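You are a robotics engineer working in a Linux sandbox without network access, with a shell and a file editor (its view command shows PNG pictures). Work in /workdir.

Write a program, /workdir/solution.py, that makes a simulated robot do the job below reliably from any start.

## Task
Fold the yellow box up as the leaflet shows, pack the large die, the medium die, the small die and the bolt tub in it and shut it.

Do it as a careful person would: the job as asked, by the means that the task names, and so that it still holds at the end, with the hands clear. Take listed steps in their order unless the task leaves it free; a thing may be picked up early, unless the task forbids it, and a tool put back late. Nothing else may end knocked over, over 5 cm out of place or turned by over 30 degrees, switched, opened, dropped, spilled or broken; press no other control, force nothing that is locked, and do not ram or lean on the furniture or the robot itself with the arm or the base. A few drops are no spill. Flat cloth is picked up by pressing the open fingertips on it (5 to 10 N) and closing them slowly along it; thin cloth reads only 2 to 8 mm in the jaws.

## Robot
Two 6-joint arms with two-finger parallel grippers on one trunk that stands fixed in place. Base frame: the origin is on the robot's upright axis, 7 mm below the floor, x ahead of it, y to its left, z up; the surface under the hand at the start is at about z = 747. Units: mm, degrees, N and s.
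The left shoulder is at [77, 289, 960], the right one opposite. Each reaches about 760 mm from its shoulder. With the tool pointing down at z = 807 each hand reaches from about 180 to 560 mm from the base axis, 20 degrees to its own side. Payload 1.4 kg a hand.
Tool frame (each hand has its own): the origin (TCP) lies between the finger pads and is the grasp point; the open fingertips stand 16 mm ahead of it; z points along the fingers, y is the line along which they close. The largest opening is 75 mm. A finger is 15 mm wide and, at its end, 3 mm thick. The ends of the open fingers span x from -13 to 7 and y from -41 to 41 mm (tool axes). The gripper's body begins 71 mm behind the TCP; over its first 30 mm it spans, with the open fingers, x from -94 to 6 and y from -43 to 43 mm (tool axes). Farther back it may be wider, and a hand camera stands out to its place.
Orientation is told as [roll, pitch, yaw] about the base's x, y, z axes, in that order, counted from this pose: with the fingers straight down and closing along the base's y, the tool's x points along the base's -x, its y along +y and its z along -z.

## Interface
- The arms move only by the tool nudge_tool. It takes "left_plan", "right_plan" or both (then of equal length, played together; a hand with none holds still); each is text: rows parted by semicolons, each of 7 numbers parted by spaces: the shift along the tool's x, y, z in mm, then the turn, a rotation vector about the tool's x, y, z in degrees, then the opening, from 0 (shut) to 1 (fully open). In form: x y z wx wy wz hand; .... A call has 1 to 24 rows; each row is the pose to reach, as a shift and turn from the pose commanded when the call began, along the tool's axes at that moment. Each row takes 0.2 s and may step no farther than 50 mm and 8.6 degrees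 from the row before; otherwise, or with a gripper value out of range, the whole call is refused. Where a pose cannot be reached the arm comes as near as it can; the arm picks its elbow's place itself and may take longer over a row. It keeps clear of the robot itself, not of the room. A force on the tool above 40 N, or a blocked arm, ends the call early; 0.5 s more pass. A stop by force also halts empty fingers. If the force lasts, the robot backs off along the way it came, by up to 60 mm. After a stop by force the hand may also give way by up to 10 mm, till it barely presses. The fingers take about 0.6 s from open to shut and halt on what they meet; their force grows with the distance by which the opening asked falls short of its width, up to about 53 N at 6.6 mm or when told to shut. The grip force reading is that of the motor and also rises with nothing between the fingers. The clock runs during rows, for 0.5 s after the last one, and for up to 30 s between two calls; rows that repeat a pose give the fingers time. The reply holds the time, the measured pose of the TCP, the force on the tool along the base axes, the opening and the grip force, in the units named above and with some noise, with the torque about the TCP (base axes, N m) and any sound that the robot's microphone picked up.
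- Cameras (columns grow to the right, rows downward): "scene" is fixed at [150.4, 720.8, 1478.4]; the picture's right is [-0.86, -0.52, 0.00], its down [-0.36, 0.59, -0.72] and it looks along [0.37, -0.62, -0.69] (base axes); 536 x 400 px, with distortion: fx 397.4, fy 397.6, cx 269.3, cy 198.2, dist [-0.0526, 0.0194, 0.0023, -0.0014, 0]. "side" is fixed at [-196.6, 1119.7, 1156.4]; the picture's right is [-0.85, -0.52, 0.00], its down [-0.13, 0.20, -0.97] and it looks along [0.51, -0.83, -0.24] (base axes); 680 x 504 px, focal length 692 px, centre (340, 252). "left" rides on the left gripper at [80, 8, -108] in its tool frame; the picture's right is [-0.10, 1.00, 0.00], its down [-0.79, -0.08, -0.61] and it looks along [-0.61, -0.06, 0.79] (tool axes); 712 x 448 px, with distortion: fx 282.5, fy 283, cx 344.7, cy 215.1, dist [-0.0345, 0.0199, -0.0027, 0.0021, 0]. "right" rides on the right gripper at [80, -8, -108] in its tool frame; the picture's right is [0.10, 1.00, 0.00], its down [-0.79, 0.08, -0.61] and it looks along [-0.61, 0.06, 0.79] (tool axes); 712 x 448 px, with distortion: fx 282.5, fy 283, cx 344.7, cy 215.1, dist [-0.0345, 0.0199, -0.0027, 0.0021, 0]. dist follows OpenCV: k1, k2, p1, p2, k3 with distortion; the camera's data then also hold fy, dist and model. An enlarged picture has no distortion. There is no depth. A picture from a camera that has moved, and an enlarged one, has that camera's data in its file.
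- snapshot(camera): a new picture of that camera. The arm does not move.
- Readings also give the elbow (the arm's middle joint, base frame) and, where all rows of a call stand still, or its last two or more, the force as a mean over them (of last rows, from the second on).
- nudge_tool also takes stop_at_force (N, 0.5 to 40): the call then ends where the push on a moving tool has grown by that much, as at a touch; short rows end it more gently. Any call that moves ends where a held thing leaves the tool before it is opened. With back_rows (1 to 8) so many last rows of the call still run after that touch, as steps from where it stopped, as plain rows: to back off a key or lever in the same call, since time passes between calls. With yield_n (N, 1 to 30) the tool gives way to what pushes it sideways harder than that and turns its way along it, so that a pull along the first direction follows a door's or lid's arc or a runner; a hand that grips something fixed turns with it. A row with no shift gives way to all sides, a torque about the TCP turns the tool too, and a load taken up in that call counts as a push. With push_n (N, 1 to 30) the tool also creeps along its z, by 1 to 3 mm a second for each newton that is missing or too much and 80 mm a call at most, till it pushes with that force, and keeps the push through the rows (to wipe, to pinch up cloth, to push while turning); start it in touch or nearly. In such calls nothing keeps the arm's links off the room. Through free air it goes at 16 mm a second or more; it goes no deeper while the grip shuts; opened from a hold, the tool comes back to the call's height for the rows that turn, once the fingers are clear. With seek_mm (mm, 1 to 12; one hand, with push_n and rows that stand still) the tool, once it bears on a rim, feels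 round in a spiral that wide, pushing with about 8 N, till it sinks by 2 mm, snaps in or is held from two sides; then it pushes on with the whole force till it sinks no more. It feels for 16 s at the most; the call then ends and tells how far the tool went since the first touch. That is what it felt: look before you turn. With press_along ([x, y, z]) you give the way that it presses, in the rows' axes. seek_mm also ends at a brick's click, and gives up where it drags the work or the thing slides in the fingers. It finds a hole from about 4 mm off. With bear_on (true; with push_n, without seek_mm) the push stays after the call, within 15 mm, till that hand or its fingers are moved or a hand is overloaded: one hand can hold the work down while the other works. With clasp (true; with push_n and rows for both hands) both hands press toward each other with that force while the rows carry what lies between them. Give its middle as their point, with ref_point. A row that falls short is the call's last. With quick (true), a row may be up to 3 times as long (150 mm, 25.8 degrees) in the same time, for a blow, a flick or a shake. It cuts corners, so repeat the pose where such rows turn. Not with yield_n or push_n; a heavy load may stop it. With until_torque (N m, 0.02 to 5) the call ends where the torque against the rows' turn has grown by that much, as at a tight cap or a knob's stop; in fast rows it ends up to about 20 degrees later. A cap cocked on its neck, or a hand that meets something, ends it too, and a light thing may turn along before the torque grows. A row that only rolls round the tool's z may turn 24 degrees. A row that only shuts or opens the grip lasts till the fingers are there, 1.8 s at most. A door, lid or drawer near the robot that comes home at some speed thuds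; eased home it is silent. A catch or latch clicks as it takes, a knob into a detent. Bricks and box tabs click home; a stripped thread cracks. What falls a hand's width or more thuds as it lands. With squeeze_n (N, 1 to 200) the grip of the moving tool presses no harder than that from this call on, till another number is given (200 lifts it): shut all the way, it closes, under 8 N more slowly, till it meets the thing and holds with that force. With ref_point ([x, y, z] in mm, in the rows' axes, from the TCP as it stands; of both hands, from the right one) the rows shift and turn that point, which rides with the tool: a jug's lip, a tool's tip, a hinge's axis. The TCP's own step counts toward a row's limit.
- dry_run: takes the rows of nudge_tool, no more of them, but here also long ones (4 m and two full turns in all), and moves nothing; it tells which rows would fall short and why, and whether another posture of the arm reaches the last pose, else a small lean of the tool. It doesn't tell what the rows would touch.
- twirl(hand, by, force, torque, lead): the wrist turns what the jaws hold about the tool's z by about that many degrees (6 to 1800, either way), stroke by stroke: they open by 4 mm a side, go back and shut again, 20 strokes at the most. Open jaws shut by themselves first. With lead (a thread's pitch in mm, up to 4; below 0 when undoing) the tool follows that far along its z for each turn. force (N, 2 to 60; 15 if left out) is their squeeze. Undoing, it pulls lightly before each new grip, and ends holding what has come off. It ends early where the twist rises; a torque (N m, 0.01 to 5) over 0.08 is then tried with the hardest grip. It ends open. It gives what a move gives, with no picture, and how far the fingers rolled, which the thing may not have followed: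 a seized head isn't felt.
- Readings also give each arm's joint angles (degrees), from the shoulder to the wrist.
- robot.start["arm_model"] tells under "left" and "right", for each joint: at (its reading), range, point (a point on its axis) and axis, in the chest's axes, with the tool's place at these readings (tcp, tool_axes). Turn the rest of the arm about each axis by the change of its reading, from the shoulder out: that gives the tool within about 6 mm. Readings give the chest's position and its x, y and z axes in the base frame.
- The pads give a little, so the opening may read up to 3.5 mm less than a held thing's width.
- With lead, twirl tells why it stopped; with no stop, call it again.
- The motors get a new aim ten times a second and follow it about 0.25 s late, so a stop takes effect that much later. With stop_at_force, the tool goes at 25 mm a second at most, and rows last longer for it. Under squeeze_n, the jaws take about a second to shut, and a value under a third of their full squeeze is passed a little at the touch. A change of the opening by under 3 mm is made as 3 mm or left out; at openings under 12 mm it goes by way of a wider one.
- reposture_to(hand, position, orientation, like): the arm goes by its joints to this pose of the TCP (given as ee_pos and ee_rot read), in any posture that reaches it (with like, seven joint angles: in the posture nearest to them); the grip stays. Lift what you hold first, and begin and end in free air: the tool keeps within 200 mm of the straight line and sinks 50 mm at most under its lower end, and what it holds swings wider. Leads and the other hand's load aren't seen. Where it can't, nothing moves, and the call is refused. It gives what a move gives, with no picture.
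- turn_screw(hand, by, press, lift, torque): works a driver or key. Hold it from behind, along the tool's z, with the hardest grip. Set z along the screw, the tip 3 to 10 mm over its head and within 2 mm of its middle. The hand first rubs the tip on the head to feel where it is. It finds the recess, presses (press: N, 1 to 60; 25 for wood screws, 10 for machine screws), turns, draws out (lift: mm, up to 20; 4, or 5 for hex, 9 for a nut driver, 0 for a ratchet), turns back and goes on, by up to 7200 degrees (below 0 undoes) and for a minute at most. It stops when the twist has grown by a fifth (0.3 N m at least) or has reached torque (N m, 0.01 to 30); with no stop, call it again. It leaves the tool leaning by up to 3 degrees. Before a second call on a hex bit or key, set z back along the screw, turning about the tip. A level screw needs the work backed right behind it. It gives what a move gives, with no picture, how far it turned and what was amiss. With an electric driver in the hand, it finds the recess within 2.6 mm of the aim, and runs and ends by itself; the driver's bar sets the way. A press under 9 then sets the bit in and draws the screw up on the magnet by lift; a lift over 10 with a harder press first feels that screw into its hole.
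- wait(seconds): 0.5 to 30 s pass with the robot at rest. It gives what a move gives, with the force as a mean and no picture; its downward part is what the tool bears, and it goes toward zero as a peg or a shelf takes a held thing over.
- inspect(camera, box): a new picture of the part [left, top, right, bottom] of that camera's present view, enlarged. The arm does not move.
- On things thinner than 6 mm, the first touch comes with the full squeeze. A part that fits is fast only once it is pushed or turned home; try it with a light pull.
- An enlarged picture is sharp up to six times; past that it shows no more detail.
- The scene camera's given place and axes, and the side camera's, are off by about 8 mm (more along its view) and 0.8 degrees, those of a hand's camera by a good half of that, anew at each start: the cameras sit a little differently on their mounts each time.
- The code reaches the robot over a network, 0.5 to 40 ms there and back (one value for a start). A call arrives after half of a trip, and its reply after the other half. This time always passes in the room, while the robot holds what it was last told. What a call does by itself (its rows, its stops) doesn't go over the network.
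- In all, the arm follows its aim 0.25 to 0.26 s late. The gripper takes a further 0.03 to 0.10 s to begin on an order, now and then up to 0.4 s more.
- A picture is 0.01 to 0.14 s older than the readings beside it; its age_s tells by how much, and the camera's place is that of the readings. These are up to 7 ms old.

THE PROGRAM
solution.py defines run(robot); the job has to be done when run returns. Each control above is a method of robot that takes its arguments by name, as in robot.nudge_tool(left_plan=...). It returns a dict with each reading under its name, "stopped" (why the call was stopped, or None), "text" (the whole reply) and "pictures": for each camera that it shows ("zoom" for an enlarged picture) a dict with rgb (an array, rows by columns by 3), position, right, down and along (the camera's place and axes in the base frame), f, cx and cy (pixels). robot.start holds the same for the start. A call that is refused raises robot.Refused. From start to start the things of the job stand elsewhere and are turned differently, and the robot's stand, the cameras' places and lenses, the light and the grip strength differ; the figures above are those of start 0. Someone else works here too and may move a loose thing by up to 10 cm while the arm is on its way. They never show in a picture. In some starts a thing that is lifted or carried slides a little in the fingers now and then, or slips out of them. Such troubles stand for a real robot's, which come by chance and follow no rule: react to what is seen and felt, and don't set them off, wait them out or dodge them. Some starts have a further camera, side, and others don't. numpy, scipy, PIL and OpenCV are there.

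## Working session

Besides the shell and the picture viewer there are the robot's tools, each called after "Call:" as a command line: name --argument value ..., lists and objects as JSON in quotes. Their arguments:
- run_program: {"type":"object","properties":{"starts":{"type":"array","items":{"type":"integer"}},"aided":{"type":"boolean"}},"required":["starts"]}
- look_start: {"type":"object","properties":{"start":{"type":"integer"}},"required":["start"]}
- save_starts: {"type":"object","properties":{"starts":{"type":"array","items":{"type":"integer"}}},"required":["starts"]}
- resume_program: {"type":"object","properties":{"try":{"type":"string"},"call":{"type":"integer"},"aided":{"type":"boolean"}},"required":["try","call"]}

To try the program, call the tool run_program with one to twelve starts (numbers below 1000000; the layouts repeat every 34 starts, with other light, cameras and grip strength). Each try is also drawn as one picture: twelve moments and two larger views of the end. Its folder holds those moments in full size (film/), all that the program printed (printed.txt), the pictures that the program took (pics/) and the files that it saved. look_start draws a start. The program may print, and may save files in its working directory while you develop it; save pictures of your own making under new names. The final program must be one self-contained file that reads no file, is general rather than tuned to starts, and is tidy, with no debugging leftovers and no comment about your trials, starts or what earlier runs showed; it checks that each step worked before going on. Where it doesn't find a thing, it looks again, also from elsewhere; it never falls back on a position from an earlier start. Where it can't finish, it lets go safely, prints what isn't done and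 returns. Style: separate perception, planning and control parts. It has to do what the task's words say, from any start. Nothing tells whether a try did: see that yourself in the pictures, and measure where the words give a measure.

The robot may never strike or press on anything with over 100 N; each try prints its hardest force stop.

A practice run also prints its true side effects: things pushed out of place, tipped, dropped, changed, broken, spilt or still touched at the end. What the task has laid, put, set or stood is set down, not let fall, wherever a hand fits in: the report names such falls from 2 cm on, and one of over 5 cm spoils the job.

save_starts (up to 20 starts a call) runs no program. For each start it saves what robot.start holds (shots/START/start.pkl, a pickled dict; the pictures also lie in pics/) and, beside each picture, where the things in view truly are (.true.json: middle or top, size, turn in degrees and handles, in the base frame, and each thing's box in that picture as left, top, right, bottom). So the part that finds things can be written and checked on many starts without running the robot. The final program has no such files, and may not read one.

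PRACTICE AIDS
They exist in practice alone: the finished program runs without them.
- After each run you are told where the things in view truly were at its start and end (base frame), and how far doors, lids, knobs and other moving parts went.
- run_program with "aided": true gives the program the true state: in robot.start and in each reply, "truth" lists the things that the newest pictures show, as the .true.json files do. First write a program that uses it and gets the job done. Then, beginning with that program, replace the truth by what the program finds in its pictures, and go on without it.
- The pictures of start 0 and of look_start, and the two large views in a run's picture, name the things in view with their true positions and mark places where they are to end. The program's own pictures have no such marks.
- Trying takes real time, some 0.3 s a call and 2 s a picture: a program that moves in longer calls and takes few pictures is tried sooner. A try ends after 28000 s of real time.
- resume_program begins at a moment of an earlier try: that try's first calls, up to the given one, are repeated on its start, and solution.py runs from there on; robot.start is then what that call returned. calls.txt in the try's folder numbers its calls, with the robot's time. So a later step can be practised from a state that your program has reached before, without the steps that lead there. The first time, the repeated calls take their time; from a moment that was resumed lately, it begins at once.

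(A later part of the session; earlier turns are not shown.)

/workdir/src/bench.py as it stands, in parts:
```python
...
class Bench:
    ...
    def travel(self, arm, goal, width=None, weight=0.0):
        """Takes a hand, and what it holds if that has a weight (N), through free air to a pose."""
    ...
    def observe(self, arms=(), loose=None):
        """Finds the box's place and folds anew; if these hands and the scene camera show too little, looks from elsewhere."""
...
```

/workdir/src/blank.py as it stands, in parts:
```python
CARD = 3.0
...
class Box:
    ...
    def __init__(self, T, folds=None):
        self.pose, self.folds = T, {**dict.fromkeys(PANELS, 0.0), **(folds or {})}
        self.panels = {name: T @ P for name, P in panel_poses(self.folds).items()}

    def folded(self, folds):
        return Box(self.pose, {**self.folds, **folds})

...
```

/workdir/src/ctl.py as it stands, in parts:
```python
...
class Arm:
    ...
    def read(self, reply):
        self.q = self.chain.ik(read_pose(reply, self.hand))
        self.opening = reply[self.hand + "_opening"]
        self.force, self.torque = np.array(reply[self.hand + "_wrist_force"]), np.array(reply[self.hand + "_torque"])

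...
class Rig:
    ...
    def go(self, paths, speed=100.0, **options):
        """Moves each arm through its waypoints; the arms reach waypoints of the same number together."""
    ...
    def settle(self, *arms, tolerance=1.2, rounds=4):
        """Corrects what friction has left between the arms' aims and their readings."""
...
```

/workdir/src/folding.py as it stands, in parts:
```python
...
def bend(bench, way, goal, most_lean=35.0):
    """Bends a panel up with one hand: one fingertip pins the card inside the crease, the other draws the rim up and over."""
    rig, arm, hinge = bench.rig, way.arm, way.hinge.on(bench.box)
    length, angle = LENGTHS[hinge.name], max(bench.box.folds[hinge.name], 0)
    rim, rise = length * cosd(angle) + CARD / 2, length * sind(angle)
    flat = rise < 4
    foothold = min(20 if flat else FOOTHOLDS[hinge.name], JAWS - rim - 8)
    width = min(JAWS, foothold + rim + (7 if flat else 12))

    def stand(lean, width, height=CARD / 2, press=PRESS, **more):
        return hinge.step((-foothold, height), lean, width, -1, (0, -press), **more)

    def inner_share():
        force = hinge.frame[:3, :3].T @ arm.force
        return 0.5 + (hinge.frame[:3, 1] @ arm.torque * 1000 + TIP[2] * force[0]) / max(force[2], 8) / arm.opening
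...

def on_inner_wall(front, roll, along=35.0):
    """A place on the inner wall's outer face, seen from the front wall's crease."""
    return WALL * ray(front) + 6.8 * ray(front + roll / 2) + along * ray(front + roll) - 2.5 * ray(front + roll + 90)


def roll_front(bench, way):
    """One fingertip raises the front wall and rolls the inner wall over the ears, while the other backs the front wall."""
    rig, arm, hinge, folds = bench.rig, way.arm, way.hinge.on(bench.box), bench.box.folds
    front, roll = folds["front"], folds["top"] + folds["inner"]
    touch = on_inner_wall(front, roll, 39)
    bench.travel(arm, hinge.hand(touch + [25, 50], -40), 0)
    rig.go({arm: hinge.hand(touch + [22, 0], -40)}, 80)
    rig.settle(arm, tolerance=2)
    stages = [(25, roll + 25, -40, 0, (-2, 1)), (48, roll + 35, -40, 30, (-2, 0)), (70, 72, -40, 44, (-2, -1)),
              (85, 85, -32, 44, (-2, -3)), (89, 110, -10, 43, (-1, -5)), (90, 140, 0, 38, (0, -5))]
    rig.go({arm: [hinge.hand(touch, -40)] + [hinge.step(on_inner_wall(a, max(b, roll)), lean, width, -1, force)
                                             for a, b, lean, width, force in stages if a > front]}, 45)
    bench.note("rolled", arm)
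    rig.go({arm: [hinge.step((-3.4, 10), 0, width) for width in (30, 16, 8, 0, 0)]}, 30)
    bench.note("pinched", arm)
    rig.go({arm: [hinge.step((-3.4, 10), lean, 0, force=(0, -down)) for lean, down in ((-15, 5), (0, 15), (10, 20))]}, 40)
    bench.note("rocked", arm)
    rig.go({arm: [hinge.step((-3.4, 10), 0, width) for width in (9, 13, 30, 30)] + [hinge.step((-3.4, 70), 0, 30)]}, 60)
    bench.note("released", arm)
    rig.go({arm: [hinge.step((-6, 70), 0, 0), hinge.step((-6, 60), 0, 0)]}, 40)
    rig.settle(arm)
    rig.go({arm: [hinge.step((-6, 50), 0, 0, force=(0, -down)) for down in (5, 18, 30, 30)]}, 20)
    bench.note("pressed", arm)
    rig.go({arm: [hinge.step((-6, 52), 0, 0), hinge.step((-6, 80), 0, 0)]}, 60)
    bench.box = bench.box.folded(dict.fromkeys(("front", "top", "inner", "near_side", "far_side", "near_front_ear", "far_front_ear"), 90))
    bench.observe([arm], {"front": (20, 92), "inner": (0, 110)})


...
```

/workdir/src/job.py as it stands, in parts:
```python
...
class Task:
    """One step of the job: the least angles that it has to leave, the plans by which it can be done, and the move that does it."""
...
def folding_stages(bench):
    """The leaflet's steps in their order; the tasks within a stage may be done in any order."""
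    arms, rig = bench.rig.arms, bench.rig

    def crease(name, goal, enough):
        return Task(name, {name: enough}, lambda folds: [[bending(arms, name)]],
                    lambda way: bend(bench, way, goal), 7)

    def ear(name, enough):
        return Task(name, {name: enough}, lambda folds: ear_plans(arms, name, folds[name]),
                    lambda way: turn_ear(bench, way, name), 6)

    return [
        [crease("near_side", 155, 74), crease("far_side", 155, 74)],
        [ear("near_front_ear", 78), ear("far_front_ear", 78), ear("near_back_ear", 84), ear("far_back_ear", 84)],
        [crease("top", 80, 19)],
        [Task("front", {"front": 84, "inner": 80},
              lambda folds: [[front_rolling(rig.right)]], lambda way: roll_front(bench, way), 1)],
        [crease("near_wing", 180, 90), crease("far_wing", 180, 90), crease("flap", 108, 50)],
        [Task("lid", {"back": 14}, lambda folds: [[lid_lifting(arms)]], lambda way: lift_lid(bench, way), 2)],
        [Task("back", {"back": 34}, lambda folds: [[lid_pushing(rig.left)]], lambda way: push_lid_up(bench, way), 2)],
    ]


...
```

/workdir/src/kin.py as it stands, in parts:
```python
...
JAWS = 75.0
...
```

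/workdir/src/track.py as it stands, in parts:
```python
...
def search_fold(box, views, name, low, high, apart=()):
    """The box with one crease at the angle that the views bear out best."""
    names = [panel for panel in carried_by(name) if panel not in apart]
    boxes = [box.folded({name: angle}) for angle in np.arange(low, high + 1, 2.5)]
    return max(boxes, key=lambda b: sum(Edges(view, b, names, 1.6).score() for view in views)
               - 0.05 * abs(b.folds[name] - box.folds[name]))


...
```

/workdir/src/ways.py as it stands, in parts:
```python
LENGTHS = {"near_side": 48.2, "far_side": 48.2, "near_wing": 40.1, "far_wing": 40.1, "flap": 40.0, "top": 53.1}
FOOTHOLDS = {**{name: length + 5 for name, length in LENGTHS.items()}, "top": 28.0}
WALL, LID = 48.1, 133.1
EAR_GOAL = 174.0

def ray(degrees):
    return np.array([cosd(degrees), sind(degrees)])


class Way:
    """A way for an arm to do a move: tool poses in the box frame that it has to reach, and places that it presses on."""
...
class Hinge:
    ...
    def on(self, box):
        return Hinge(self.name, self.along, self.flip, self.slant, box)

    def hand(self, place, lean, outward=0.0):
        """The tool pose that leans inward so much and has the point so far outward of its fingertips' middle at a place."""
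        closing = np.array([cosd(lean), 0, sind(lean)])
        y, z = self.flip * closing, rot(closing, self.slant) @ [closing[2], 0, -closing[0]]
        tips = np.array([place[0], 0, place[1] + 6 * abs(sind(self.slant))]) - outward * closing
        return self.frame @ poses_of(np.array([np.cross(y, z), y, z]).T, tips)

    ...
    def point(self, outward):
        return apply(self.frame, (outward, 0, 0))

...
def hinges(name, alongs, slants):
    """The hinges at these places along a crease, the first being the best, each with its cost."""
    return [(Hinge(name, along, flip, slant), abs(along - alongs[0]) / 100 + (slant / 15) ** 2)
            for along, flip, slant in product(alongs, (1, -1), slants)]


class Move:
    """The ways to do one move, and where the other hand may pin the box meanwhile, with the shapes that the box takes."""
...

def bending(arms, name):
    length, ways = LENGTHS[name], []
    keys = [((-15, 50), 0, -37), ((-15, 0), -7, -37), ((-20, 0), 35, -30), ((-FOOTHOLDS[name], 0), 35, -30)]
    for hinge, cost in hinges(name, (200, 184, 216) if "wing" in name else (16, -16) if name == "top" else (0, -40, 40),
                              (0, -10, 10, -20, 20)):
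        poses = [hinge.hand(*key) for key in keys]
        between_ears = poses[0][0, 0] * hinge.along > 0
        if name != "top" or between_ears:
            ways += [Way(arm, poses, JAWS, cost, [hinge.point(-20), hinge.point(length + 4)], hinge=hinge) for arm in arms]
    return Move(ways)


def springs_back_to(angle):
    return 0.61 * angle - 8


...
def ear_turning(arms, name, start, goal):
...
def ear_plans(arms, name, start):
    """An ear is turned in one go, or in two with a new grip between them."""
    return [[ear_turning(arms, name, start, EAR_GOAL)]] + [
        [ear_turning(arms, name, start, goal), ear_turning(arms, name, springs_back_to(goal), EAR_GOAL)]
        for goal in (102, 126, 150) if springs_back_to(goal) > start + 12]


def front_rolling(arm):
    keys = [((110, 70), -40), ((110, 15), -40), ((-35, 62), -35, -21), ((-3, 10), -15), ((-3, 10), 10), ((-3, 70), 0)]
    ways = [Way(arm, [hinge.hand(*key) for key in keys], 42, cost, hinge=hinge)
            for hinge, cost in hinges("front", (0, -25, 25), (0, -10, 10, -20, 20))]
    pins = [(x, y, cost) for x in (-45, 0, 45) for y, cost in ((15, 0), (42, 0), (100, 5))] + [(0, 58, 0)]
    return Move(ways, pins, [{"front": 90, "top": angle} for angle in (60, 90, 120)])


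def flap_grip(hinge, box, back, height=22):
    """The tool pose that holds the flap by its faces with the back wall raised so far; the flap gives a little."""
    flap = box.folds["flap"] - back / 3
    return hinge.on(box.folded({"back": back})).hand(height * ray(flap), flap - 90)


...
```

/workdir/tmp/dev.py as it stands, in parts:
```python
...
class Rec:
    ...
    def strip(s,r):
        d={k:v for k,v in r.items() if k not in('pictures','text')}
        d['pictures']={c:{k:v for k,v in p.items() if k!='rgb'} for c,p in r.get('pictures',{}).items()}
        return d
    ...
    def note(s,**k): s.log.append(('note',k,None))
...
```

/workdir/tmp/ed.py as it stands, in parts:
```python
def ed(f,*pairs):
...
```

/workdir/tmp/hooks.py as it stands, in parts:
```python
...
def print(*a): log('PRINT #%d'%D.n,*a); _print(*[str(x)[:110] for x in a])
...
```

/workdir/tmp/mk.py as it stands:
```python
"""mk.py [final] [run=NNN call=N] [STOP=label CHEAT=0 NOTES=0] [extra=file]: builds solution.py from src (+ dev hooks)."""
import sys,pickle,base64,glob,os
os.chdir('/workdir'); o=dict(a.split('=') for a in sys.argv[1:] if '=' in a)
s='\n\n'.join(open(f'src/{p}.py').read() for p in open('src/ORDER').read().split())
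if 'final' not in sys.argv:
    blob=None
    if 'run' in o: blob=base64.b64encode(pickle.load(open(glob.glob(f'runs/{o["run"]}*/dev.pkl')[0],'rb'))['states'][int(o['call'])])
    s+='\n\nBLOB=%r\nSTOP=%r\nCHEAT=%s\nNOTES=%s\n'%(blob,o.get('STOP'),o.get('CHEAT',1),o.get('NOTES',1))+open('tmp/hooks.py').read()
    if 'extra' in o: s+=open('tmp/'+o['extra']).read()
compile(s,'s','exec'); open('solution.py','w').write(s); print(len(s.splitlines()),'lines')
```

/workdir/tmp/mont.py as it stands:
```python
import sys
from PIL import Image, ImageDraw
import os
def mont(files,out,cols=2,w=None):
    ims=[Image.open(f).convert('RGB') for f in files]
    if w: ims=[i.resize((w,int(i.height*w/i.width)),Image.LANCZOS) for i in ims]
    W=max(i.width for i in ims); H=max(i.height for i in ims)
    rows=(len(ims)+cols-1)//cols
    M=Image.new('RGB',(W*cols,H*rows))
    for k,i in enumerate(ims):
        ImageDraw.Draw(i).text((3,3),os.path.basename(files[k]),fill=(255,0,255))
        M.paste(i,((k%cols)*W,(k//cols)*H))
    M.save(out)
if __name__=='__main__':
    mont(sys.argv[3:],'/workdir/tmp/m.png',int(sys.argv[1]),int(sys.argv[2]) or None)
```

```bash
cd /workdir && python tmp/lg.py 101_start26 310 | cut -c1-260; python tmp/lg.py 101_start21 290 | cut -c1-200 | head -20; cat tmp/cl.py tmp/pv.py tmp/lg.py; grep -n "def lift_edge" -A32 tmp/f1.py
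```

```text
== 101_start26 
#321 top l: 7 12 17 21
#371 carry l to (310,140,0)  [#381 moved 4/0]
#381 front r:
   rolled#395 tip [ 24.1 -54.2  55.8] dev [-0.9  5.5 28.1] op 37.6 front=94 top=56 inner=21 ns=80 nfe=117 fs=80 ffe=119 fbe=86
   pinched#397 tip [ 29.1 -45.4  54.9] dev [ 4.1 22.7 42.4] op 0.0 front=93 top=61 inner=20 ns=82 nfe=119 fs=82 ffe=120 fbe=86
   rocked#400 tip [ 22.1 -46.   42.3] dev [-2.9 22.1 29.7] op 0.0 front=92 top=67 inner=20 ns=84 nfe=120 fs=84 ffe=121 fbe=86
   released#402 tip [ 26.8 -61.4  80.8] dev [1.8 6.7 8.2] op 29.4 front=74 top=60 inner=13 ns=79 fs=79 fbe=86
   pressed#409 tip [ 19.3 -56.6  40.6] dev [ -5.7   8.9 -11.9] op 0.0 front=55 top=81 inner=36 ns=87 nfe=116 fs=88 ffe=115 fbe=86 50,69 [#414 top=68(seen 90) inner=21(seen 69)]
PRINT #415 Not done: the front does not fold
END #421 t=768 wall 851
== 101_start21 
#299 top l: 1 0 0 1 0
   [380]  stopped in row 12 (left hand): the held thing left the tool; the comma 0
#385 top l: -0
PRINT #398 Not done: the top does not fold
END #403 t=693 wall 769
"""cl.py RUN from to crease: fingertips in the hinge frame per call"""
exec(open('/workdir/tmp/lib.py').read()); import zlib
d=pickle.load(open(glob.glob(f'/workdir/runs/{sys.argv[1]}*/dev.pkl')[0],'rb')); a0,a1=int(sys.argv[2]),int(sys.argv[3])
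S=pickle.loads(zlib.decompress(d['states'][max(k for k in d['states'] if k<=a0)])); st=S['start']
for p in st['pictures'].values(): p['rgb']=np.zeros(p['rgb'],np.uint8)
h=sys.argv[5] if len(sys.argv)>5 else 'left'; a=Arm(st,h); x=S['arms'][h=='right']; x.pop('chain'); a.__dict__.update(x)
H=Hinge(sys.argv[4],0,1,0,Box(*S['box']))
for n,k,r in d['calls']:
    if a0<n<=a1 and k=='nudge_tool':
        a.read(r); T=inv(H.frame)@a.pose; H.flip=np.sign(T[0,1]); (pi,l),(po,_)=H.place_of(a,-1),H.place_of(a,1); f=H.frame[:3,:3].T@a.force
        print(n,'in',pi,'out',po,'y %.0f lean %.1f op %.1f ff %.0f'%(tip_of(T)[1],l,a.opening,r[h+'_finger_force']),'F',f,'sh %.2f'%(0.5+(H.frame[:3,1]@a.torque*1000+16*f[0])/max(f[2],8)/max(a.opening,1)))
"""pv.py RUN cols width call...: montage of the pictures taken at or just after these calls"""
import sys,glob,os; sys.path.insert(0,'/workdir/tmp')
from mont import mont
fs=[]; run=sys.argv[1]
for a in sys.argv[4:]:
    if ':' in a: run,a=a.split(':')
    P=sorted(glob.glob(f'/workdir/runs/{run}*/pics/*.png'),key=lambda f:int(os.path.basename(f).split('_')[0]))
    fs.append(next(f for f in P if int(os.path.basename(f).split('_')[0])>=int(a)))
mont(fs,'/workdir/tmp/m.png',int(sys.argv[2]),int(sys.argv[3]))
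"""lg.py RUN [fromcall]: compact log"""
import sys,glob,re
for d in sorted(glob.glob(f'/workdir/runs/{sys.argv[1]}*')):
    out=[]; last=None; n0=int(sys.argv[2]) if len(sys.argv)>2 else 0; on=not n0
    for l in open(d+'/dev.txt').read().splitlines():
        m=re.match(r'#(\d+) t=(\S+) (\w+) (\w)(.*)',l)
        if m and int(m[1])>=n0: on=True
        if not on or l.startswith('mount') or 'frame off' in l: continue
        if m:
            if m[3] in('carry','drag'): out.append(f'\n#{m[1]} {m[3]} {m[4]}{m[5]}'); last=None
            elif m[3]!=last: out.append(f'\n#{m[1]} {m[3]} {m[4]}:'); last=m[3]
            continue
        m=re.match(r'\s+see#(\d+) \(.*?\) (.*?) ?agree (\S+)/(\d+)(.*)',l)
        if m:
            s=','.join(x.split('=')[1] for x in m[2].split()); e=m[5]
            if float(m[3])<.7: e=f' ag{m[3]}'+e
            t=re.search(r' TRUE (.*?) SEEN (.*?)( POSE.*| tilt.*|$)',e)
            if t:
                p=[(a,b.split('=')[1]) for a,b in zip(t[1].split(),t[2].split())]; p=[f'{a}(seen {b})' for a,b in p if abs(float(a.split('=')[1])-float(b))>6]
                e=e.replace(t[0],''.join(' '+x for x in p)+t[3])
            if s or e: out.append(' '+s+(f' [#{m[1]}{e}]' if e else ''))
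        else: out.append('\n'+l[:170]); last=None
    print('==',d.split('/')[-1],''.join(out))
181:def lift_edge(a,name,L,along,f,goal=75,lean=-15,beta=0,w=75,push=12):
182-    rig=X.rig; H=hinge_frame(KEEP['B'],name,along)
183-    P=lambda rad,phi,**k:arc_step(H,f,rad,phi,lean,w,beta,**k)
184-    travel(a,P(L+8,0).T,w)
185-    rig.go({a:P(L+8,0,z=9)},100); rig.settle(a,tolerance=2)
186-    rig.go({a:[P(L+8,0,z=-1.5),P(L+8,0,down=6,z=-1.5),P(L,0,radial=push,down=6,z=-1.5),P(L,0,radial=push,down=12,z=-1.5)]},25)
187-    path=[P(L,0,radial=push,down=3)]+[P(L,p,radial=push*max(.3,1-p/70),tang=p*3/L) for p in np.linspace(10,goal,6)]
188-    rig.go({a:path},50); see('  lifted '+st(a,H))
189-    rig.go({a:[P(L,goal*.7),P(L,goal*.4),P(L,goal*.4,x=6),P(L,goal*.4,x=6,z=40)]},60); see('  done')
190-def push_over(a,name,L,along,f,goal,lean=-10,beta=0,k=3.0,extra=0):
191-    rig=X.rig; H=hinge_frame(KEEP['B'],name,along); r=L-13; phi=KEEP['F'][name]
192-    P=lambda rad,phi,**k:arc_step(H,f,rad,phi,lean,0,beta,**k)
193-    dz=-min(16,L*sind(phi)-3)
194-    travel(a,P(L,phi,x=12).T,0,70); rig.go({a:P(L,phi,x=12,z=5)},100); rig.settle(a,tolerance=3)
195-    path=[P(L,phi,x=12,z=dz)]+[P(L,p,z=dz,tang=k*(p-phi)/L) for p in np.arange(phi,80,15)]
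196-    path+=[P(r,p,tang=min(k*p,2.4*k*(p-phi))/r+extra*np.clip((p-130)/15,0,1)) for p in np.linspace(max(90,phi),goal,6)]
197-    rig.go({a:path},50); pic('  folded '+st(a,H),at=(*PANELS[name][1],30))
198-    rig.go({a:[P(r,p) for p in np.linspace(goal,goal*.55-15,5)]},60); rig.go({a:up(a,40)}); see('  done')
199-def roll_front(a,f,along=0):
200-    rig=X.rig; H=hinge_frame(KEEP['B'],'front',along); F=KEEP['F']
201-    def point(fa,b,r): return 48.1*un(fa)[0]+6.8*un(fa+b/2)[0]+r*un(fa+b)[0]-1.5*un(fa+b)[1]
202-    def P(p,lean,w,force=(0,0),**k): return Step(hand_at(H,p,lean,f,(0,-w/2-1,16)),w,force=H[:3,:3]@[force[0],0,force[1]],at=np.array([0,-f*(w/2+1),16]),**k)
203-    a0,b0=F['front'],F['top']+F['inner']; r=30
204-    show=lambda t:pic(t+' '+st(a,H),at=(0,-70,30),size=120)
205-    return H,point,P,show
206-
207-def ear_paths(name,angles,radius=44,height=11):
208-    B,F=KEEP['B'],KEEP['F']; side=PANELS[name][0]; sx=np.sign(PANELS[side][1][0]); sy=np.sign(PANELS[name][1][1])
209-    hb=hand_balls(0,'left'); hb=hb[hb[:,2]>-30]
210-    R0=np.concatenate([ATTITUDES[TILTS<=30]]*3); spin=np.repeat([0,.4,.8],len(R0)//3); tilt=np.tile(TILTS[TILTS<=30],3)
211-    out=[]; high=[]
212-    for phi in angles:
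213-        R=np.array([rot('z',sx*sy*(phi-30)*s) for s in (0,.4,.8)]).repeat(len(R0)//3,0)@R0
--
230:def lift_edge(a,name,L,along,f,goal=75,lean=-6,beta=0,w=72,push=12):
231-    rig=X.rig; H=hinge_frame(KEEP['B'],name,along)
232-    P=lambda rad,phi,**k:arc_step(H,f,rad,phi,lean,w,beta,**k)
233-    travel(a,P(L+8,0).T,w)
234-    rig.go({a:P(L+8,0,z=9)},100); rig.settle(a,tolerance=2,rounds=2)
235-    rig.go({a:[P(L+8,0,z=-1.5),P(L+8,0,down=7,z=-1.5)]},25)
236-    rig.go({a:[P(L-1,0,radial=3,down=7,z=-1.5),P(L,0,radial=push,down=7,z=-1.5),P(L,0,radial=push,down=15,z=-1.5)]},20)
237-    path=[P(L,0,radial=push),P(L,8,radial=push,speed=25)]+[P(L,p,radial=push*max(.3,1-p/70),tang=p*3/L) for p in np.linspace(16,goal,6)]
238-    rig.go({a:path},50); see('  lifted '+st(a,H))
239-    rig.go({a:[P(L,goal*.7),P(L,goal*.4),P(L,goal*.4,x=6),P(L,goal*.4,x=6,z=40)]},60); see('  done')
240-
241-def pin2(a,ps,works,force=22):
242-    rig=X.rig; B=KEEP['B']; o=other_of(a); c,r=arm_balls(o,o.angles(np.array(works)),72); bl=(c.reshape(-1,3),np.tile(r,len(c)))
243-    best=(-1e9,)
244-    for p in ps:
245-        P=poses_of(ATTITUDES,apply(B,(*p,3)[:3])); qr=a.angles(P); ok=(a.slack(qr)>8)&(qr[:,2]>45)&(a.slack(a.angles(pose(p=(0,0,110))@P))>4)
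246-        br=arm_balls(a,qr[ok],0); g=(cKDTree(raised()).query(br[0])[0]-br[1]).min(1)
247-        c=np.minimum(clearance(br,bl),80)-1000*(g<8)-TILTS[ok]/4-1000*(trunk_clearance(br)<15)
248-        if c.max()>best[0]: best=(c.max(),p,P[ok][c.argmax()])
249-    T=best[2]; T=pose(p=(0,0,6*abs(T[2,0])))@T
250-    travel(a,T,0); rig.go({a:pose(p=(0,0,15))@T},120); rig.settle(a,tolerance=3)
251-    rig.go({a:[Step(T),Step(T,force=(0,0,-force))]},25); print('  pin',best[:2],st(a))
252-def park(a):
253-    travel(a,pose(TOOL_DOWN,(330,450 if a.hand=="left" else -420,950)),height=200)
254-def works(name,along,f,L=40.1):
255-    H=hinge_frame(KEEP['B'],name,along); return [pose(p=(0,0,z))@T for z in (0,100) for T in(arc_step(H,f,L+8,0,-6,72).T,arc_step(H,f,L+12,0,-10,0).T,arc_step(H,f,L,170,-10,0).T)]
256-
257-def pinch2(a,name,L,along,f,roll=30,press=20,squeeze=12,beta=0,l0=-8,l1=4):
258-    rig=X.rig; H=hinge_frame(KEEP['B'],name,along); zb=6*abs(sind(beta))
259-    def P(x,z,lean,w,side,down=0,radial=0,width=None,**k):
260-        return Step(hand_at(H,(x,z+zb),lean,f,(0,side*w/2,16),beta),w if width is None else width,force=H[:3,:3]@[-radial,0,-down],at=np.array([0,f*side*w/2,16]),**k)
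261-    travel(a,P(L+7,0,l0,75,1).T,75)
262-    rig.go({a:P(L+7,8,l0,75,1)},100); rig.settle(a,tolerance=2,rounds=2)
```

```bash
cd /workdir && grep -n "top l" -A2 runs/101_start21/dev.txt | cut -c1-150 | head -8; python tmp/cl.py 101_start21 299 326 top | cut -c1-150;  grep -n "top l" -A1 runs/101_start26/dev.txt | cut -c1-150; python tmp/cl.py 101_start26 321 350 top | cut -c1-150
```

```text
45:#299 t=531/607 top l (-16, -1, 0) 
46-  see#315 (404,115,-25) top=1 agree 0.90/670
47:#315 t=560/634 top l (-16, -1, 0) 
48-  see#329 (404,113,-25) top=0 agree 0.90/658
49:#329 t=580/656 top l (-16, -1, 0) 
50-  see#342 (404,112,-24) top=0 agree 0.90/656
51:#342 t=600/676 top l (-16, -1, 0) 
52-  see#356 (403,110,-24) top=1 agree 0.90/658
300 in [-92.2  69.3] out [-64.1  69.8] y 35 lean 1.2 op 29.7 ff 0 F [-0.2  3.1 -1.9] sh 0.04
301 in [-92.2  69.3] out [-64.1  69.8] y 35 lean 1.2 op 29.7 ff 0 F [ 0.2  3.4 -2.3] sh 0.15
302 in [-9.4 28. ] out [64.4 19.2] y -19 lean -6.8 op 74.4 ff 0 F [-0.9 -1.9  1.3] sh 0.35
303 in [-8.6 16.5] out [65.3  8. ] y -18 lean -6.6 op 74.4 ff 0 F [-0.7 -0.4  2.4] sh 0.36
304 in [-12.6  14.6] out [61.2  5.2] y -20 lean -7.2 op 74.4 ff 0 F [-2.9 -6.1  1. ] sh 0.28
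305 in [-13.   16.7] out [60.9  7.4] y -19 lean -7.2 op 74.4 ff 0 F [ 0.6  0.1 -1.4] sh 0.35
306 in [-11.6   6.4] out [61.9 -2.5] y -17 lean -6.9 op 74.1 ff 0 F [ 1.2  2.2 24.9] sh 0.09
307 in [-8.7  1.6] out [65.4 -0.8] y -16 lean -1.8 op 74.1 ff 0 F [-0.3  3.7 22.9] sh 0.10
308 in [-8.9  0.4] out [65.  -1.6] y -17 lean -1.5 op 73.9 ff 0 F [ 0.8  3.1 22.7] sh 0.33
309 in [-10.2   0.2] out [63.9 -1.6] y -17 lean -1.4 op 74.1 ff 0 F [ 3.8  5.  23.3] sh 0.80
310 in [-6.6  0.7] out [55.8 -1.3] y -16 lean -1.8 op 62.5 ff 10 F [ 2.5  3.1 22.3] sh 0.70
311 in [-7.6 -1.9] out [35.  27.3] y -22 lean 34.4 op 51.7 ff 0 F [ 2.7 -5.5 28.5] sh 1.47
312 in [-11.   69.4] out [63.8 69.6] y -20 lean 0.1 op 74.8 ff 0 F [-2.7 -7.1 -0.4] sh 0.27
316 in [-14.3  28.3] out [60. 20.] y -17 lean -6.3 op 74.8 ff 0 F [-3.6 -4.6  0.8] sh 0.33
317 in [-13.4  17.3] out [60.9  9.2] y -16 lean -6.2 op 74.8 ff 0 F [0.  1.  1.7] sh 0.50
318 in [-17.   16.6] out [57.3  8.1] y -18 lean -6.5 op 74.8 ff 0 F [-3.7 -6.1  1.2] sh 0.17
319 in [-15.1  17.4] out [59.2  8.8] y -17 lean -6.6 op 74.8 ff 0 F [-3.9 -6.7  0.7] sh 0.27
320 in [-13.4   6.1] out [60.8 -2.3] y -18 lean -6.4 op 74.6 ff 0 F [ 1.1  3.2 24.4] sh 0.06
321 in [-12.7   0.8] out [61.7 -1.6] y -17 lean -1.9 op 74.4 ff 0 F [-1.2  3.6 23.1] sh 0.08
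322 in [-13.    0.3] out [61.6 -1.7] y -17 lean -1.5 op 74.6 ff 0 F [ 0.1  4.9 23.8] sh 0.21
323 in [-14.1   0.2] out [60.5 -1.6] y -17 lean -1.4 op 74.6 ff 0 F [ 3.3  4.4 23.9] sh 0.84
324 in [-10.8   0.8] out [53.7 -1.1] y -15 lean -1.6 op 64.5 ff 9 F [ 1.8  2.4 22.2] sh 0.65
325 in [-13.9  -1.9] out [29.  25.6] y -33 lean 32.7 op 51.0 ff 0 F [ 1.9 -8.4 29.4] sh 1.73
326 in [-13.2  70. ] out [60.1 70.7] y -20 lean 0.6 op 73.3 ff 0 F [-2.9 -6.1 -1.4] sh 0.23
50:#321 t=602/681 top l (-16, -1, 10) 
51-  see#339 (359,171,-2) top=7 agree 0.98/775
52:#339 t=630/706 top l (-16, -1, 10) 
53-  see#350 (359,171,-2) top=12 agree 0.98/771
54:#350 t=648/724 top l (-16, -1, 10) 
55-  see#361 (359,171,-2) top=17 agree 0.98/773
56:#361 t=666/742 top l (-16, -1, 10) 
57-  see#371 (359,171,-2) top=21 agree 0.96/774
322 in [-81.8  72.8] out [-53.2  73.5] y -46 lean 1.4 op 29.8 ff 0 F [ 0.2  1.6 -2.4] sh 0.22
323 in [-10.5  30.9] out [62.6 21.9] y -17 lean -7.0 op 73.7 ff 0 F [-0.9  0.7  1.5] sh 0.44
324 in [-11.4  15.3] out [61.8  6.4] y -17 lean -6.9 op 73.7 ff 0 F [0.3 1.2 2.9] sh 0.48
325 in [-13.7  16.5] out [59.4  7.4] y -17 lean -7.1 op 73.7 ff 0 F [ 0.2 -0.5 -1.9] sh 0.37
326 in [-12.3  18.3] out [60.9  9. ] y -18 lean -7.2 op 73.7 ff 0 F [-1.5 -0.8 -1.8] sh 0.30
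327 in [-13.  10.] out [59.7  0.7] y -19 lean -7.3 op 73.3 ff 0 F [ 1.1  2.  26.6] sh 0.03
328 in [-11.4   5.3] out [61.8  1.5] y -19 lean -2.9 op 73.3 ff 0 F [-1.6  0.9 25. ] sh 0.06
329 in [-11.5   5. ] out [61.7  1.6] y -19 lean -2.7 op 73.3 ff 0 F [-0.6  1.7 24.2] sh 0.03
330 in [-11.9   4. ] out [61.4  1.6] y -20 lean -1.9 op 73.3 ff 0 F [-1.3  2.5 24.9] sh 0.05
331 in [-11.3   3.8] out [62.   2.5] y -19 lean -1.0 op 73.3 ff 0 F [-1.   0.1 21.7] sh 0.07
332 in [-11.8   2.2] out [61.5  1.5] y -20 lean -0.5 op 73.3 ff 0 F [-0.7  0.9 23.8] sh 0.07
333 in [-12.4   2.1] out [60.9  1.9] y -19 lean -0.1 op 73.3 ff 0 F [ 3.8  2.8 23.1] sh 0.75
334 in [-9.   2.1] out [51.8  1.6] y -18 lean -0.4 op 60.8 ff 10 F [ 1.3  1.8 22.5] sh 0.72
335 in [-7.3  2.1] out [36.2 33. ] y -20 lean 35.4 op 53.4 ff 5 F [ 4.1  1.  16.9] sh 1.00
336 in [-12.6  68.5] out [62.4 68.4] y -19 lean -0.1 op 75.0 ff 0 F [-3.7 -2.6 -0.3] sh 0.27
340 in [-11.7  33.7] out [63.3 33.5] y -18 lean -0.2 op 75.0 ff 0 F [-0.3 -0.5  1.5] sh 0.52
341 in [-11.2   9.5] out [63.8  9.5] y -18 lean -0.0 op 75.0 ff 0 F [0.2 0.6 2.2] sh 0.52
342 in [-14.3  10.7] out [60.7 10.3] y -18 lean -0.3 op 75.0 ff 0 F [-0.8 -1.1 -2.6] sh 0.31
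343 in [-12.6  11.3] out [62.4 10.9] y -19 lean -0.3 op 75.0 ff 0 F [-0.6 -0.8 -0.9] sh 0.32
344 in [-8.8  2.1] out [66.1  2.7] y -17 lean 0.5 op 74.9 ff 0 F [-0.3 -1.1 25.8] sh 0.85
345 in [-9.   2.8] out [53.9  2.6] y -16 lean -0.2 op 62.9 ff 7 F [ 1.3  1.5 21.4] sh 0.60
346 in [-7.4  2. ] out [35.4 33.2] y -19 lean 36.0 op 53.0 ff 4 F [ 3.4  1.  18.7] sh 0.93
347 in [-13.8  68.3] out [59.4 68.6] y -18 lean 0.2 op 73.2 ff 0 F [-5.5 -3.8 -0.2] sh 0.23
```

```bash
cd /workdir && sed -i "s/'F',f,'sh/'F',f,a.q.round(),'x',T[:3,0]*57,'sh/" tmp/cl.py && python tmp/cl.py 101_start21 308 398 top | grep -B1 "lean 3[0-9]" | cut -c1-190; python tmp/cl.py 101_start26 333 335 top | cut -c1-190; sed -n 1,30p src/shape.py
```

```text
310 in [-6.6  0.7] out [55.8 -1.3] y -16 lean -1.8 op 62.5 ff 10 F [ 2.5  3.1 22.3] [47. 54. 77. 47. 91. 22.] x [  0.  -57.    0.1] sh 0.70
311 in [-7.6 -1.9] out [35.  27.3] y -22 lean 34.4 op 51.7 ff 0 F [ 2.7 -5.5 28.5] [33. 47. 95. 30. 56.  7.] x [ -2.3 -56.9  -0.6] sh 1.47
--
324 in [-10.8   0.8] out [53.7 -1.1] y -15 lean -1.6 op 64.5 ff 9 F [ 1.8  2.4 22.2] [47. 53. 77. 47. 91. 21.] x [ -0.8 -57.    0.1] sh 0.65
325 in [-13.9  -1.9] out [29.  25.6] y -33 lean 32.7 op 51.0 ff 0 F [ 1.9 -8.4 29.4] [33. 47. 94. 34. 57.  4.] x [ -4.6 -56.8   1.1] sh 1.73
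--
337 in [-5.4  1.1] out [55.5 -0.8] y -16 lean -1.8 op 60.9 ff 12 F [ 1.6  3.6 21.4] [47. 54. 76. 48. 91. 22.] x [ -0.7 -57.    0.3] sh 0.66
338 in [-8.1 -1.6] out [36.7 28.1] y -35 lean 33.6 op 53.9 ff 0 F [ 3.  -9.2 30. ] [33. 47. 94. 33. 56.  5.] x [ -5.2 -56.8   1.1] sh 1.65
--
351 in [-7.   0.9] out [57.7 -1.1] y -15 lean -1.8 op 64.7 ff 8 F [ 1.5  3.2 21.3] [47. 54. 76. 48. 91. 21.] x [ -1.  -57.    0.4] sh 0.54
352 in [-12.1  -2.8] out [31.7 24.9] y -32 lean 32.2 op 51.9 ff 0 F [ 1.8 -9.3 32. ] [33. 47. 94. 33. 58.  5.] x [ -4.1 -56.8   1.2] sh 1.69
--
364 in [-3.8  0.8] out [58.4 -1.2] y -14 lean -1.8 op 62.3 ff 8 F [ 1.5  3.  22. ] [48. 54. 76. 48. 91. 22.] x [ -0.5 -57.    0.1] sh 0.60
365 in [-8.1 -2.3] out [34.6 25.1] y -33 lean 32.6 op 50.8 ff 0 F [ 2.9 -6.3 30.6] [34. 47. 94. 33. 57.  6.] x [ -4.4 -56.8   1.2] sh 1.76
--
380 in [-0.7  5.8] out [48.  31.6] y -26 lean 28.0 op 55.2 ff 0 F [-1.5 -1.5  5.3] [36. 46. 92. 34. 62. 10.] x [ -3.4 -56.9   0.2] sh 1.20
381 in [-5.1 -2.3] out [40.1 26.8] y -34 lean 32.7 op 53.9 ff 0 F [  3.7 -11.5  31. ] [34. 48. 93. 33. 57.  6.] x [ -4.8 -56.8   1.3] sh 1.69
--
393 in [-3.9  0.4] out [61.3 -1.6] y -18 lean -1.8 op 65.3 ff 10 F [ 2.6  2.8 22.9] [48. 55. 75. 49. 91. 22.] x [ -0.8 -57.    1. ] sh 0.53
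394 in [-9.  -3.2] out [37.3 26.1] y -31 lean 32.3 op 54.8 ff 0 F [ 1.4 -7.7 30.4] [34. 47. 94. 33. 58.  7.] x [ -3.  -56.9   1.7] sh 1.62
334 in [-9.   2.1] out [51.8  1.6] y -18 lean -0.4 op 60.8 ff 10 F [ 1.3  1.8 22.5] [43. 41. 98. 34. 98. 43.] x [  0.1 -56.3  -8.9] sh 0.72
335 in [-7.3  2.1] out [36.2 33. ] y -20 lean 35.4 op 53.4 ff 5 F [ 4.1  1.  16.9] [ 28.  30. 126.  -2.  67.  37.] x [  5.9 -56.2  -7.8] sh 1.00
TRUNK_FRONT, TRUNK_TOP = 183.0, 858.0
FINGER_SECTIONS = ((14.5, -6, 3), (3, -15, 4.5), (-9, -26, 6.5), (-23, -43, 12), (-37, -64, 18), (-52, -90, 24))


def hand_balls(opening, hand):
    """The gripper as balls (x, y, z, radius) in the tool frame."""
    fingers = [(x, s * (opening + thick) / 2, z, thick / 2) for s in (-1, 1) for z, back, thick in FINGER_SECTIONS
               for x in np.linspace(6 - thick / 2, back + thick / 2, 2 + int(-back / 20))]
    body = [(x, y, -72, 13) for x in (-83, -58, -32, -6) for y in (-28, 0, 28)]
    motor = [(-43, 0, z, 28) for z in (-100, -125, -150, -175)]
    camera = [(x, 0, -125, 8) for x in (0, 25, 50)] + [(80, 8 if hand == "left" else -8, -120, 17)]
    return np.array(fingers + body + motor + camera, float)


def arm_balls(arm, q, opening, as_read=False):
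    """Centres and radii of the balls that fill an arm: where it truly is, or where its motors read it to be."""
    chain = arm.chain
    F = chain.frames(q if as_read else q + arm.offset)
    shoulder, elbow, wrist, swivel = (turned(F[i][..., :3, :3], chain.points[i]) + F[i][..., :3, 3] for i in (1, 2, 3, 4))
    links = [swivel, (swivel + wrist) / 2, wrist] + [wrist + (elbow - wrist) * s for s in np.linspace(0.15, 1, 7)]
    links += [elbow + (shoulder - elbow) * s for s in np.linspace(0.2, 1, 5)]
    hand, T = hand_balls(opening, arm.hand), F[-1] @ chain.tool
    centres = hand[:, :3] @ np.swapaxes(T[..., :3, :3], -1, -2) + T[..., None, :3, 3]
    return np.concatenate([centres, np.stack(links, -2)], -2), np.r_[hand[:, 3], 47, 44, 55, [45] * 12]


def trunk_clearance(balls):
    centres, radii = balls
    return (np.maximum(centres[..., 0] - TRUNK_FRONT, centres[..., 2] - TRUNK_TOP) - radii).min(-1)
```

```bash
cd /workdir && python - <<'E'
import pickle
for r in ('101_start21','101_start26','101_start10'):
    d=pickle.load(open(f'runs/{r}/dev.pkl','rb'))
    print(r,[(o['n'],[round(o['true_folds'][k]) for k in('front','top','inner')]) for o in d['obs'] if 'true_folds' in o and o['n']>300])
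    print([ (o['n'],[v['number'] for v in o['views']]) for o in d['obs'] if 'true_folds' in o and o['n']>300][:3])
E
```

```text
101_start21 [(315, [0, 0, 0]), (329, [0, 0, 0]), (342, [0, 0, 0]), (356, [0, 1, 0]), (369, [0, 0, 0]), (385, [0, 1, -1]), (398, [0, 1, -1])]
[(315, [94, 95, 96]), (329, [97, 98, 99]), (342, [100, 101, 102])]
101_start26 [(301, [0, 0, 0]), (311, [0, 0, 0]), (320, [1, 0, 0]), (339, [0, 7, 0]), (350, [0, 11, 1]), (361, [0, 15, 2]), (371, [0, 19, 4]), (381, [0, 19, 4]), (387, [0, 19, 4]), (414, [54, 68, 21])]
[(301, [93, 94, 95]), (311, [96, 97]), (320, [98, 99, 100])]
101_start10 [(307, [0, 0, 0]), (317, [0, 0, 0]), (328, [0, 0, 0]), (339, [0, 0, 0]), (356, [0, 0, 0]), (370, [0, 6, 0]), (379, [0, 7, 1]), (391, [0, 10, 1]), (402, [0, 13, 2]), (411, [0, 16, 3]), (422, [0, 17, 3]), (431, [0, 17, 3]), (438, [0, 17, 3]), (464, [54, 26, 26])]
[(307, [94, 95]), (317, [96, 97, 98]), (328, [99, 100])]
```

```bash
cd /workdir && cat tmp/ed.py
python - <<'E'
exec(open('tmp/ed.py').read())
ed('blank','''        self.panels = {name: T @ P''','''        self.folds["roll"] = self.folds["top"] + self.folds["inner"]
        self.panels = {name: T @ P''')
ed('track','''    """The box with one crease at the angle that the views bear out best."""
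''','''    """The box with one crease, or the double one at the front wall's top, at the angle that the views bear out best."""
    creases = [name, "inner"] if name == "top" else [name]
''','[box.folded({name: angle}) for angle in np.arange(low, high + 1, 2.5)]','[box.folded(dict.fromkeys(creases, angle)) for angle in np.arange(low, high + 1, 2.5 / len(creases))]')
ed('ways','''FOOTHOLDS = {**{name: length + 5 for name, length in LENGTHS.items()}, "top": 28.0}
''','','EAR_GOAL = 174.0','EAR_GOALS = {"front": 164.0, "back": 174.0}',
('def bending(arms, name):','def springs_back_to'),'''def rim_hinges(name):
    return hinges(name, (200, 184, 216) if "wing" in name else (0, -14, 14) if name == "top" else (0, -40, 40), (0, -10, 10, -20, 20))


def bending(arms, name):
    length = LENGTHS[name]
    keys = [((-15, 50), 0, -37), ((-15, 0), -7, -37), ((-20, 0), 35, -30), ((-length - 5, 0), 35, -30)]
    return Move([Way(arm, [hinge.hand(*key) for key in keys], JAWS, cost, [hinge.point(-20), hinge.point(length + 4)], hinge=hinge)
                 for hinge, cost in rim_hinges(name) for arm in arms])


FRONT_PINS = [(x, y, cost) for x in (-45, 0, 45) for y, cost in ((15, 0), (42, 0), (100, 5))] + [(0, 58, 0)]


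def rim_lifting(arm):
    length = LENGTHS["top"]
    keys = [((length + 8, 45), -10, 20), ((length + 8, 0), -10, 20), ((0, length), 5, 20)]
    return Move([Way(arm, [hinge.hand(*key) for key in keys], 40, cost, [hinge.point(-20), hinge.point(length + 4)], hinge=hinge)
                 for hinge, cost in rim_hinges("top")], FRONT_PINS)


''',
'''    return [[ear_turning(arms, name, start, EAR_GOAL)]] + [''','''    last = EAR_GOALS[name.split("_")[1]]
    return [[ear_turning(arms, name, start, last)]] + [''','springs_back_to(goal), EAR_GOAL)]','springs_back_to(goal), last)]',
('    keys = [((110, 70), -40)','def flap_grip'),'''    keys = [((110, 70), -40), ((110, 15), -40), ((25, 65), -28, -22), ((-35, 55), 0, -33), ((-3, 10), -15), ((-3, 10), 10), ((-3, 70), 0)]
    ways = [Way(arm, [hinge.hand(*key) for key in keys], 50, cost, hinge=hinge)
            for hinge, cost in hinges("front", (0, -25, 25), (0, -10, 10, -20, 20))]
    return Move(ways, FRONT_PINS, [{"front": 90, "top": angle} for angle in (60, 90, 120)])


''')
ed('folding','foothold = min(20 if flat else FOOTHOLDS[hinge.name], JAWS','foothold = min(20 if flat else length + 5, JAWS',
'def on_inner_wall(','''def lift_rim(bench, way, push=11.0):
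    """Creases the top of the front wall: a finger pad bears against the rim of the inner wall and takes it up along its arc."""
    rig, arm, hinge, length = bench.rig, way.arm, way.hinge.on(bench.box), LENGTHS["top"]
    start = max(bench.box.folds["roll"], 0)

    def at_rim(angle, off=(0, 0), push=0.0, down=0.0, lift=0.0, **more):
        force = lift * ray(angle + 90) - push * ray(angle) - [0, down * (start < 4)]
        return hinge.step(length * ray(angle) + off - [0, CARD / 2 + start / 2], np.interp(angle, [20, 90], [-10, 5]), 40, 1, force, **more)

    bench.travel(arm, at_rim(start, (8, 45)).T, 40)
    rig.go({arm: at_rim(start, (8, 10))})
    rig.settle(arm, tolerance=2, rounds=2)
    rig.go({arm: [at_rim(start, (8, 0)), at_rim(start, (8, 0), down=7), at_rim(start, (-1, 0), 3, 7),
                  at_rim(start, push=push, down=7), at_rim(start, push=push, down=15)]}, 22)
    bench.note("caught", arm)
    rig.go({arm: [at_rim(start, push=push), at_rim(start + 8, push=push, lift=0.7, speed=25)]
            + [at_rim(angle, push=np.interp(angle, [30, 75], [push, 1]), lift=np.interp(angle, [0, 30, 90], [0, 2.5, 4]))
               for angle in np.linspace(start + 16, 90, 6)]}, 50)
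    bench.note("lifted", arm)
    rig.go({arm: [at_rim(60, lift=1), at_rim(35, (5, 0)), at_rim(35, (12, 45))]}, 70)
    bench.box = bench.box.folded({"top": 20, "inner": 20})
    bench.observe([arm], {"front": (-3, 40), "top": (-3, 45)})


def on_inner_wall(''',
('    front, roll = folds["front"], folds["top"]','    bench.note("rolled"'),'''    front, roll = folds["front"], folds["roll"]
    touch = on_inner_wall(front, roll, 39)
    bench.travel(arm, hinge.hand(touch + [25, 50], -40), 0)
    rig.go({arm: hinge.hand(touch + [22, 0], -40)}, 80)
    rig.settle(arm, tolerance=2)
    stages = [(18, 58, -40, 0, (-2.5, 0.5)), (38, 78, -28, 44, (-3, -1.5)), (54, 92, -14, 66, (-3, -3.5)), (66, 103, 0, 66, (-2, -5)),
              (76, 114, 0, 66, (-1, -6)), (84, 130, 0, 62, (0, -7)), (88, 148, 0, 50, (0, -8))]
    path = [hinge.step(on_inner_wall(a, max(b, roll)), lean, width, -1, force) for a, b, lean, width, force in stages if a > front]
    rig.go({arm: [hinge.hand(touch, -40)] + path[:-4]}, 45)
    for step in path[-4:]:
        bench.note("rolling", arm)
        rig.go({arm: step}, 45)
''','{"front": (20, 92), "inner": (0, 110)}','{"front": (0, 92), "top": (10, 92)}')
ed('job','[crease("top", 80, 19)],','[Task("top", {"roll": 24}, lambda folds: [[rim_lifting(rig.right)]], lambda way: lift_rim(bench, way), 5)],',
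'{"front": 84, "inner": 80}','{"front": 84, "roll": 165}','roll_front(bench, way), 1)','roll_front(bench, way), 3)','ear("near_front_ear", 78), ear("far_front_ear", 78)','ear("near_front_ear", 76), ear("far_front_ear", 76)')
E
grep -n "def ed" -A3 tmp/ed.py | head -1; grep -n "^#" runs/101_start21/dev.txt | tail -12 | head -5; python tmp/mk.py run=101_start21 call=299
```

```text
def ed(f,*pairs):
    p=f if '/' in f else f'/workdir/src/{f}.py'; s=open(p).read()
    for a,b in zip(pairs[::2],pairs[1::2]):
        if isinstance(a,tuple):
            i=s.index(a[0]); j=s.index(a[1],i) if a[1] else len(s); s=s[:i]+b+s[j:]
        else:
            assert s.count(a)==1,(f,a,s.count(a)); s=s.replace(a,b)
    open(p,'w').write(s)
1:def ed(f,*pairs):
31:#201 t=352/384 near_back_ear l (-1, 24, 174.0) pin [ -55. -152.] tilt 10
34:#220 t=385/429 near_front_ear r (-1, 24, 174.0) pin [ 55. 225.] tilt 0
37:#240 t=421 carry l to (385,120,-20)
39:#253 t=449/507 far_front_ear r (1, 0, 126) pin [ 55. 225.] tilt 0
42:#276 t=492/561 far_front_ear l (1, 48, 174.0) pin [ -55. -152.] tilt 20
2323 lines
```

Call:
resume_program --try "101_start21" --call 299 --aided true

```text
start 21: the program ran to its end; ended at 718 s after 110 calls; force stops 0; side effects: none; picture: runs/102_start21/film.png
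truly, at the start (base frame, mm): yellow box middle [431.0, 101.0, 747.0], turned 10.0 degrees; large die middle [468.0, -178.0, 762.0], turned -132.0 degrees; yellow box inside top [431.0, 102.0, 748.0], turned 10.0 degrees; medium die middle [274.0, -77.0, 760.0], turned 166.0 degrees; small die middle [359.0, -219.0, 759.0], turned 170.0 degrees; bolt tub middle [445.0, -95.0, 761.0], turned 6.0 degrees; yellow box left side middle [322.0, 82.0, 747.0], turned to 0.0 degrees (shut 90.0, open 0.0); yellow box left back ear middle [306.0, 176.0, 747.0], turned to 0.0 degrees (shut 90.0, open 0.0); yellow box left front ear middle [339.0, -14.0, 747.0], turned to -0.0 degrees (shut 90.0, open 0.0); yellow box back wall middle [415.0, 195.0, 747.0], turned to -0.0 degrees (shut 90.0, open 0.0); yellow box front wall middle [448.0, 6.0, 747.0], turned to -0.0 degrees (shut 90.0, open 0.0); yellow box wall top middle [452.0, -21.0, 747.0], turned to -0.0 degrees (shut 90.0, open 0.0); yellow box left lid wing middle [300.0, 270.0, 747.0], turned to 0.0 degrees (shut 90.0, open 0.0); yellow box inner wall middle [457.0, -47.0, 747.0], turned to 0.0 degrees (shut 90.0, open 0.0); yellow box lid middle [399.0, 284.0, 747.0], turned to -0.0 degrees (shut 90.0, open 0.0); yellow box right side middle [540.0, 120.0, 747.0], turned to 0.0 degrees (shut 90.0, open 0.0)
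truly, at the end (base frame, mm): yellow box middle [415.0, 118.0, 747.0], turned -24.0 degrees; large die middle [468.0, -178.0, 762.0], turned -132.0 degrees; yellow box inside top [415.0, 119.0, 748.0], turned -24.0 degrees; medium die middle [274.0, -77.0, 760.0], turned 166.0 degrees; small die middle [359.0, -219.0, 759.0], turned 170.0 degrees; bolt tub middle [445.0, -96.0, 761.0], turned 6.0 degrees; yellow box left lid wing middle [400.0, 331.0, 747.0], turned to 0.0 degrees (shut 90.0, open 0.0); yellow box left back ear middle [383.0, 206.0, 776.0], turned to 89.1 degrees (shut 90.0, open 0.0); yellow box lid middle [490.0, 288.0, 747.0], turned to -0.0 degrees (shut 90.0, open 0.0); yellow box lid flap middle [525.0, 367.0, 747.0], turned to 0.2 degrees (shut 90.0, open 0.0); yellow box back wall middle [453.0, 205.0, 747.0], turned to 0.0 degrees (shut 90.0, open 0.0); yellow box left side middle [331.0, 154.0, 771.0], turned to 78.4 degrees (shut 90.0, open 0.0); yellow box right back ear middle [505.0, 155.0, 777.0], turned to 85.1 degrees (shut 90.0, open 0.0); yellow box right lid wing middle [583.0, 250.0, 747.0], turned to 0.1 degrees (shut 90.0, open 0.0); caddy middle [486.0, 637.0, 758.0], turned -95.0 degrees; yellow box left front ear middle [329.0, 78.0, 776.0], turned to 85.5 degrees (shut 90.0, open 0.0)
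truly, parts that move: yellow box left side turns from 90 (shut) to 0 (open) degrees: 0 at the start, 0 to 136.1 on the way, 78.4 at the end; yellow box left back ear turns from 90 (shut) to 0 (open) degrees: 0 at the start, -3 to 165.1 on the way, 89.1 at the end; yellow box left front ear turns from 90 (shut) to 0 (open) degrees: -0 at the start, -3 to 161.1 on the way, 85.5 at the end; yellow box back wall turns from 90 (shut) to 0 (open) degrees: -0 at the start, -3.7 to 0.6 on the way, 0 at the end; yellow box front wall turns from 90 (shut) to 0 (open) degrees: -0 at the start, -1.5 to 11.7 on the way, -0 at the end; yellow box wall top turns from 90 (shut) to 0 (open) degrees: -0 at the start, -0.4 to 11.7 on the way, 0.7 at the end; yellow box left lid wing turns from 90 (shut) to 0 (open) degrees: 0 at the start, 0 to 0 on the way, 0 at the end; yellow box inner wall turns from 90 (shut) to 0 (open) degrees: 0 at the start, 0 to 10.7 on the way, 0.8 at the end
Not done: the top does not fold
```

```bash
cd /workdir; python tmp/lg.py 102
```

```text
== 102_start21 
#301 top r:
   caught#313 tip [  -7.7 -165.     1.4] dev [ -7.7 -12.   -1.6] op 40.5 
   lifted#316 tip [  -5.2 -140.4   35.2] dev [ -5.2 -40.1 -15.2] op 40.7 front=12 top=12 inner=11 -0,-2
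#322 top r:
   caught#332 tip [  -5.5 -161.1    1.5] dev [-5.5 -8.2 -2.1] op 40.5 top=0 inner=0 fbe=85
   lifted#335 tip [  -4.2 -141.2   34.5] dev [ -4.2 -41.  -15.5] op 40.7 front=12 top=11 inner=10 fbe=85 -0,-2
#341 top r:
   caught#351 tip [ -10.2 -169.3    0.9] dev [-10.2 -16.3  -3. ] op 40.5 top=0 inner=1 fbe=85
   lifted#354 tip [  -6.7 -140.4   34.5] dev [ -6.7 -40.3 -15.4] op 40.7 front=11 top=11 inner=10 fbe=85 -0,-2
#360 top r:
   caught#372 tip [  -9.4 -166.     2.4] dev [ -9.4 -13.   -1.5] op 40.7 top=0 inner=1 fbe=85
   lifted#375 tip [-11.8 -88.   37.3] dev [-11.8  12.  -13. ] op 40.0 top=1 inner=1 fbe=85 -0,1
#381 top r:
   caught#394 tip [  -7.7 -159.9    3.2] dev [-7.7 -7.  -1.7] op 40.5 fbe=85
   lifted#396 tip [  -6.2 -142.1   33.1] dev [ -6.2 -42.4 -16.4] op 40.7 front=12 top=11 inner=10 fbe=85 -1,-1
PRINT #402 Not done: the top does not fold
END #409 t=718 wall 557
```

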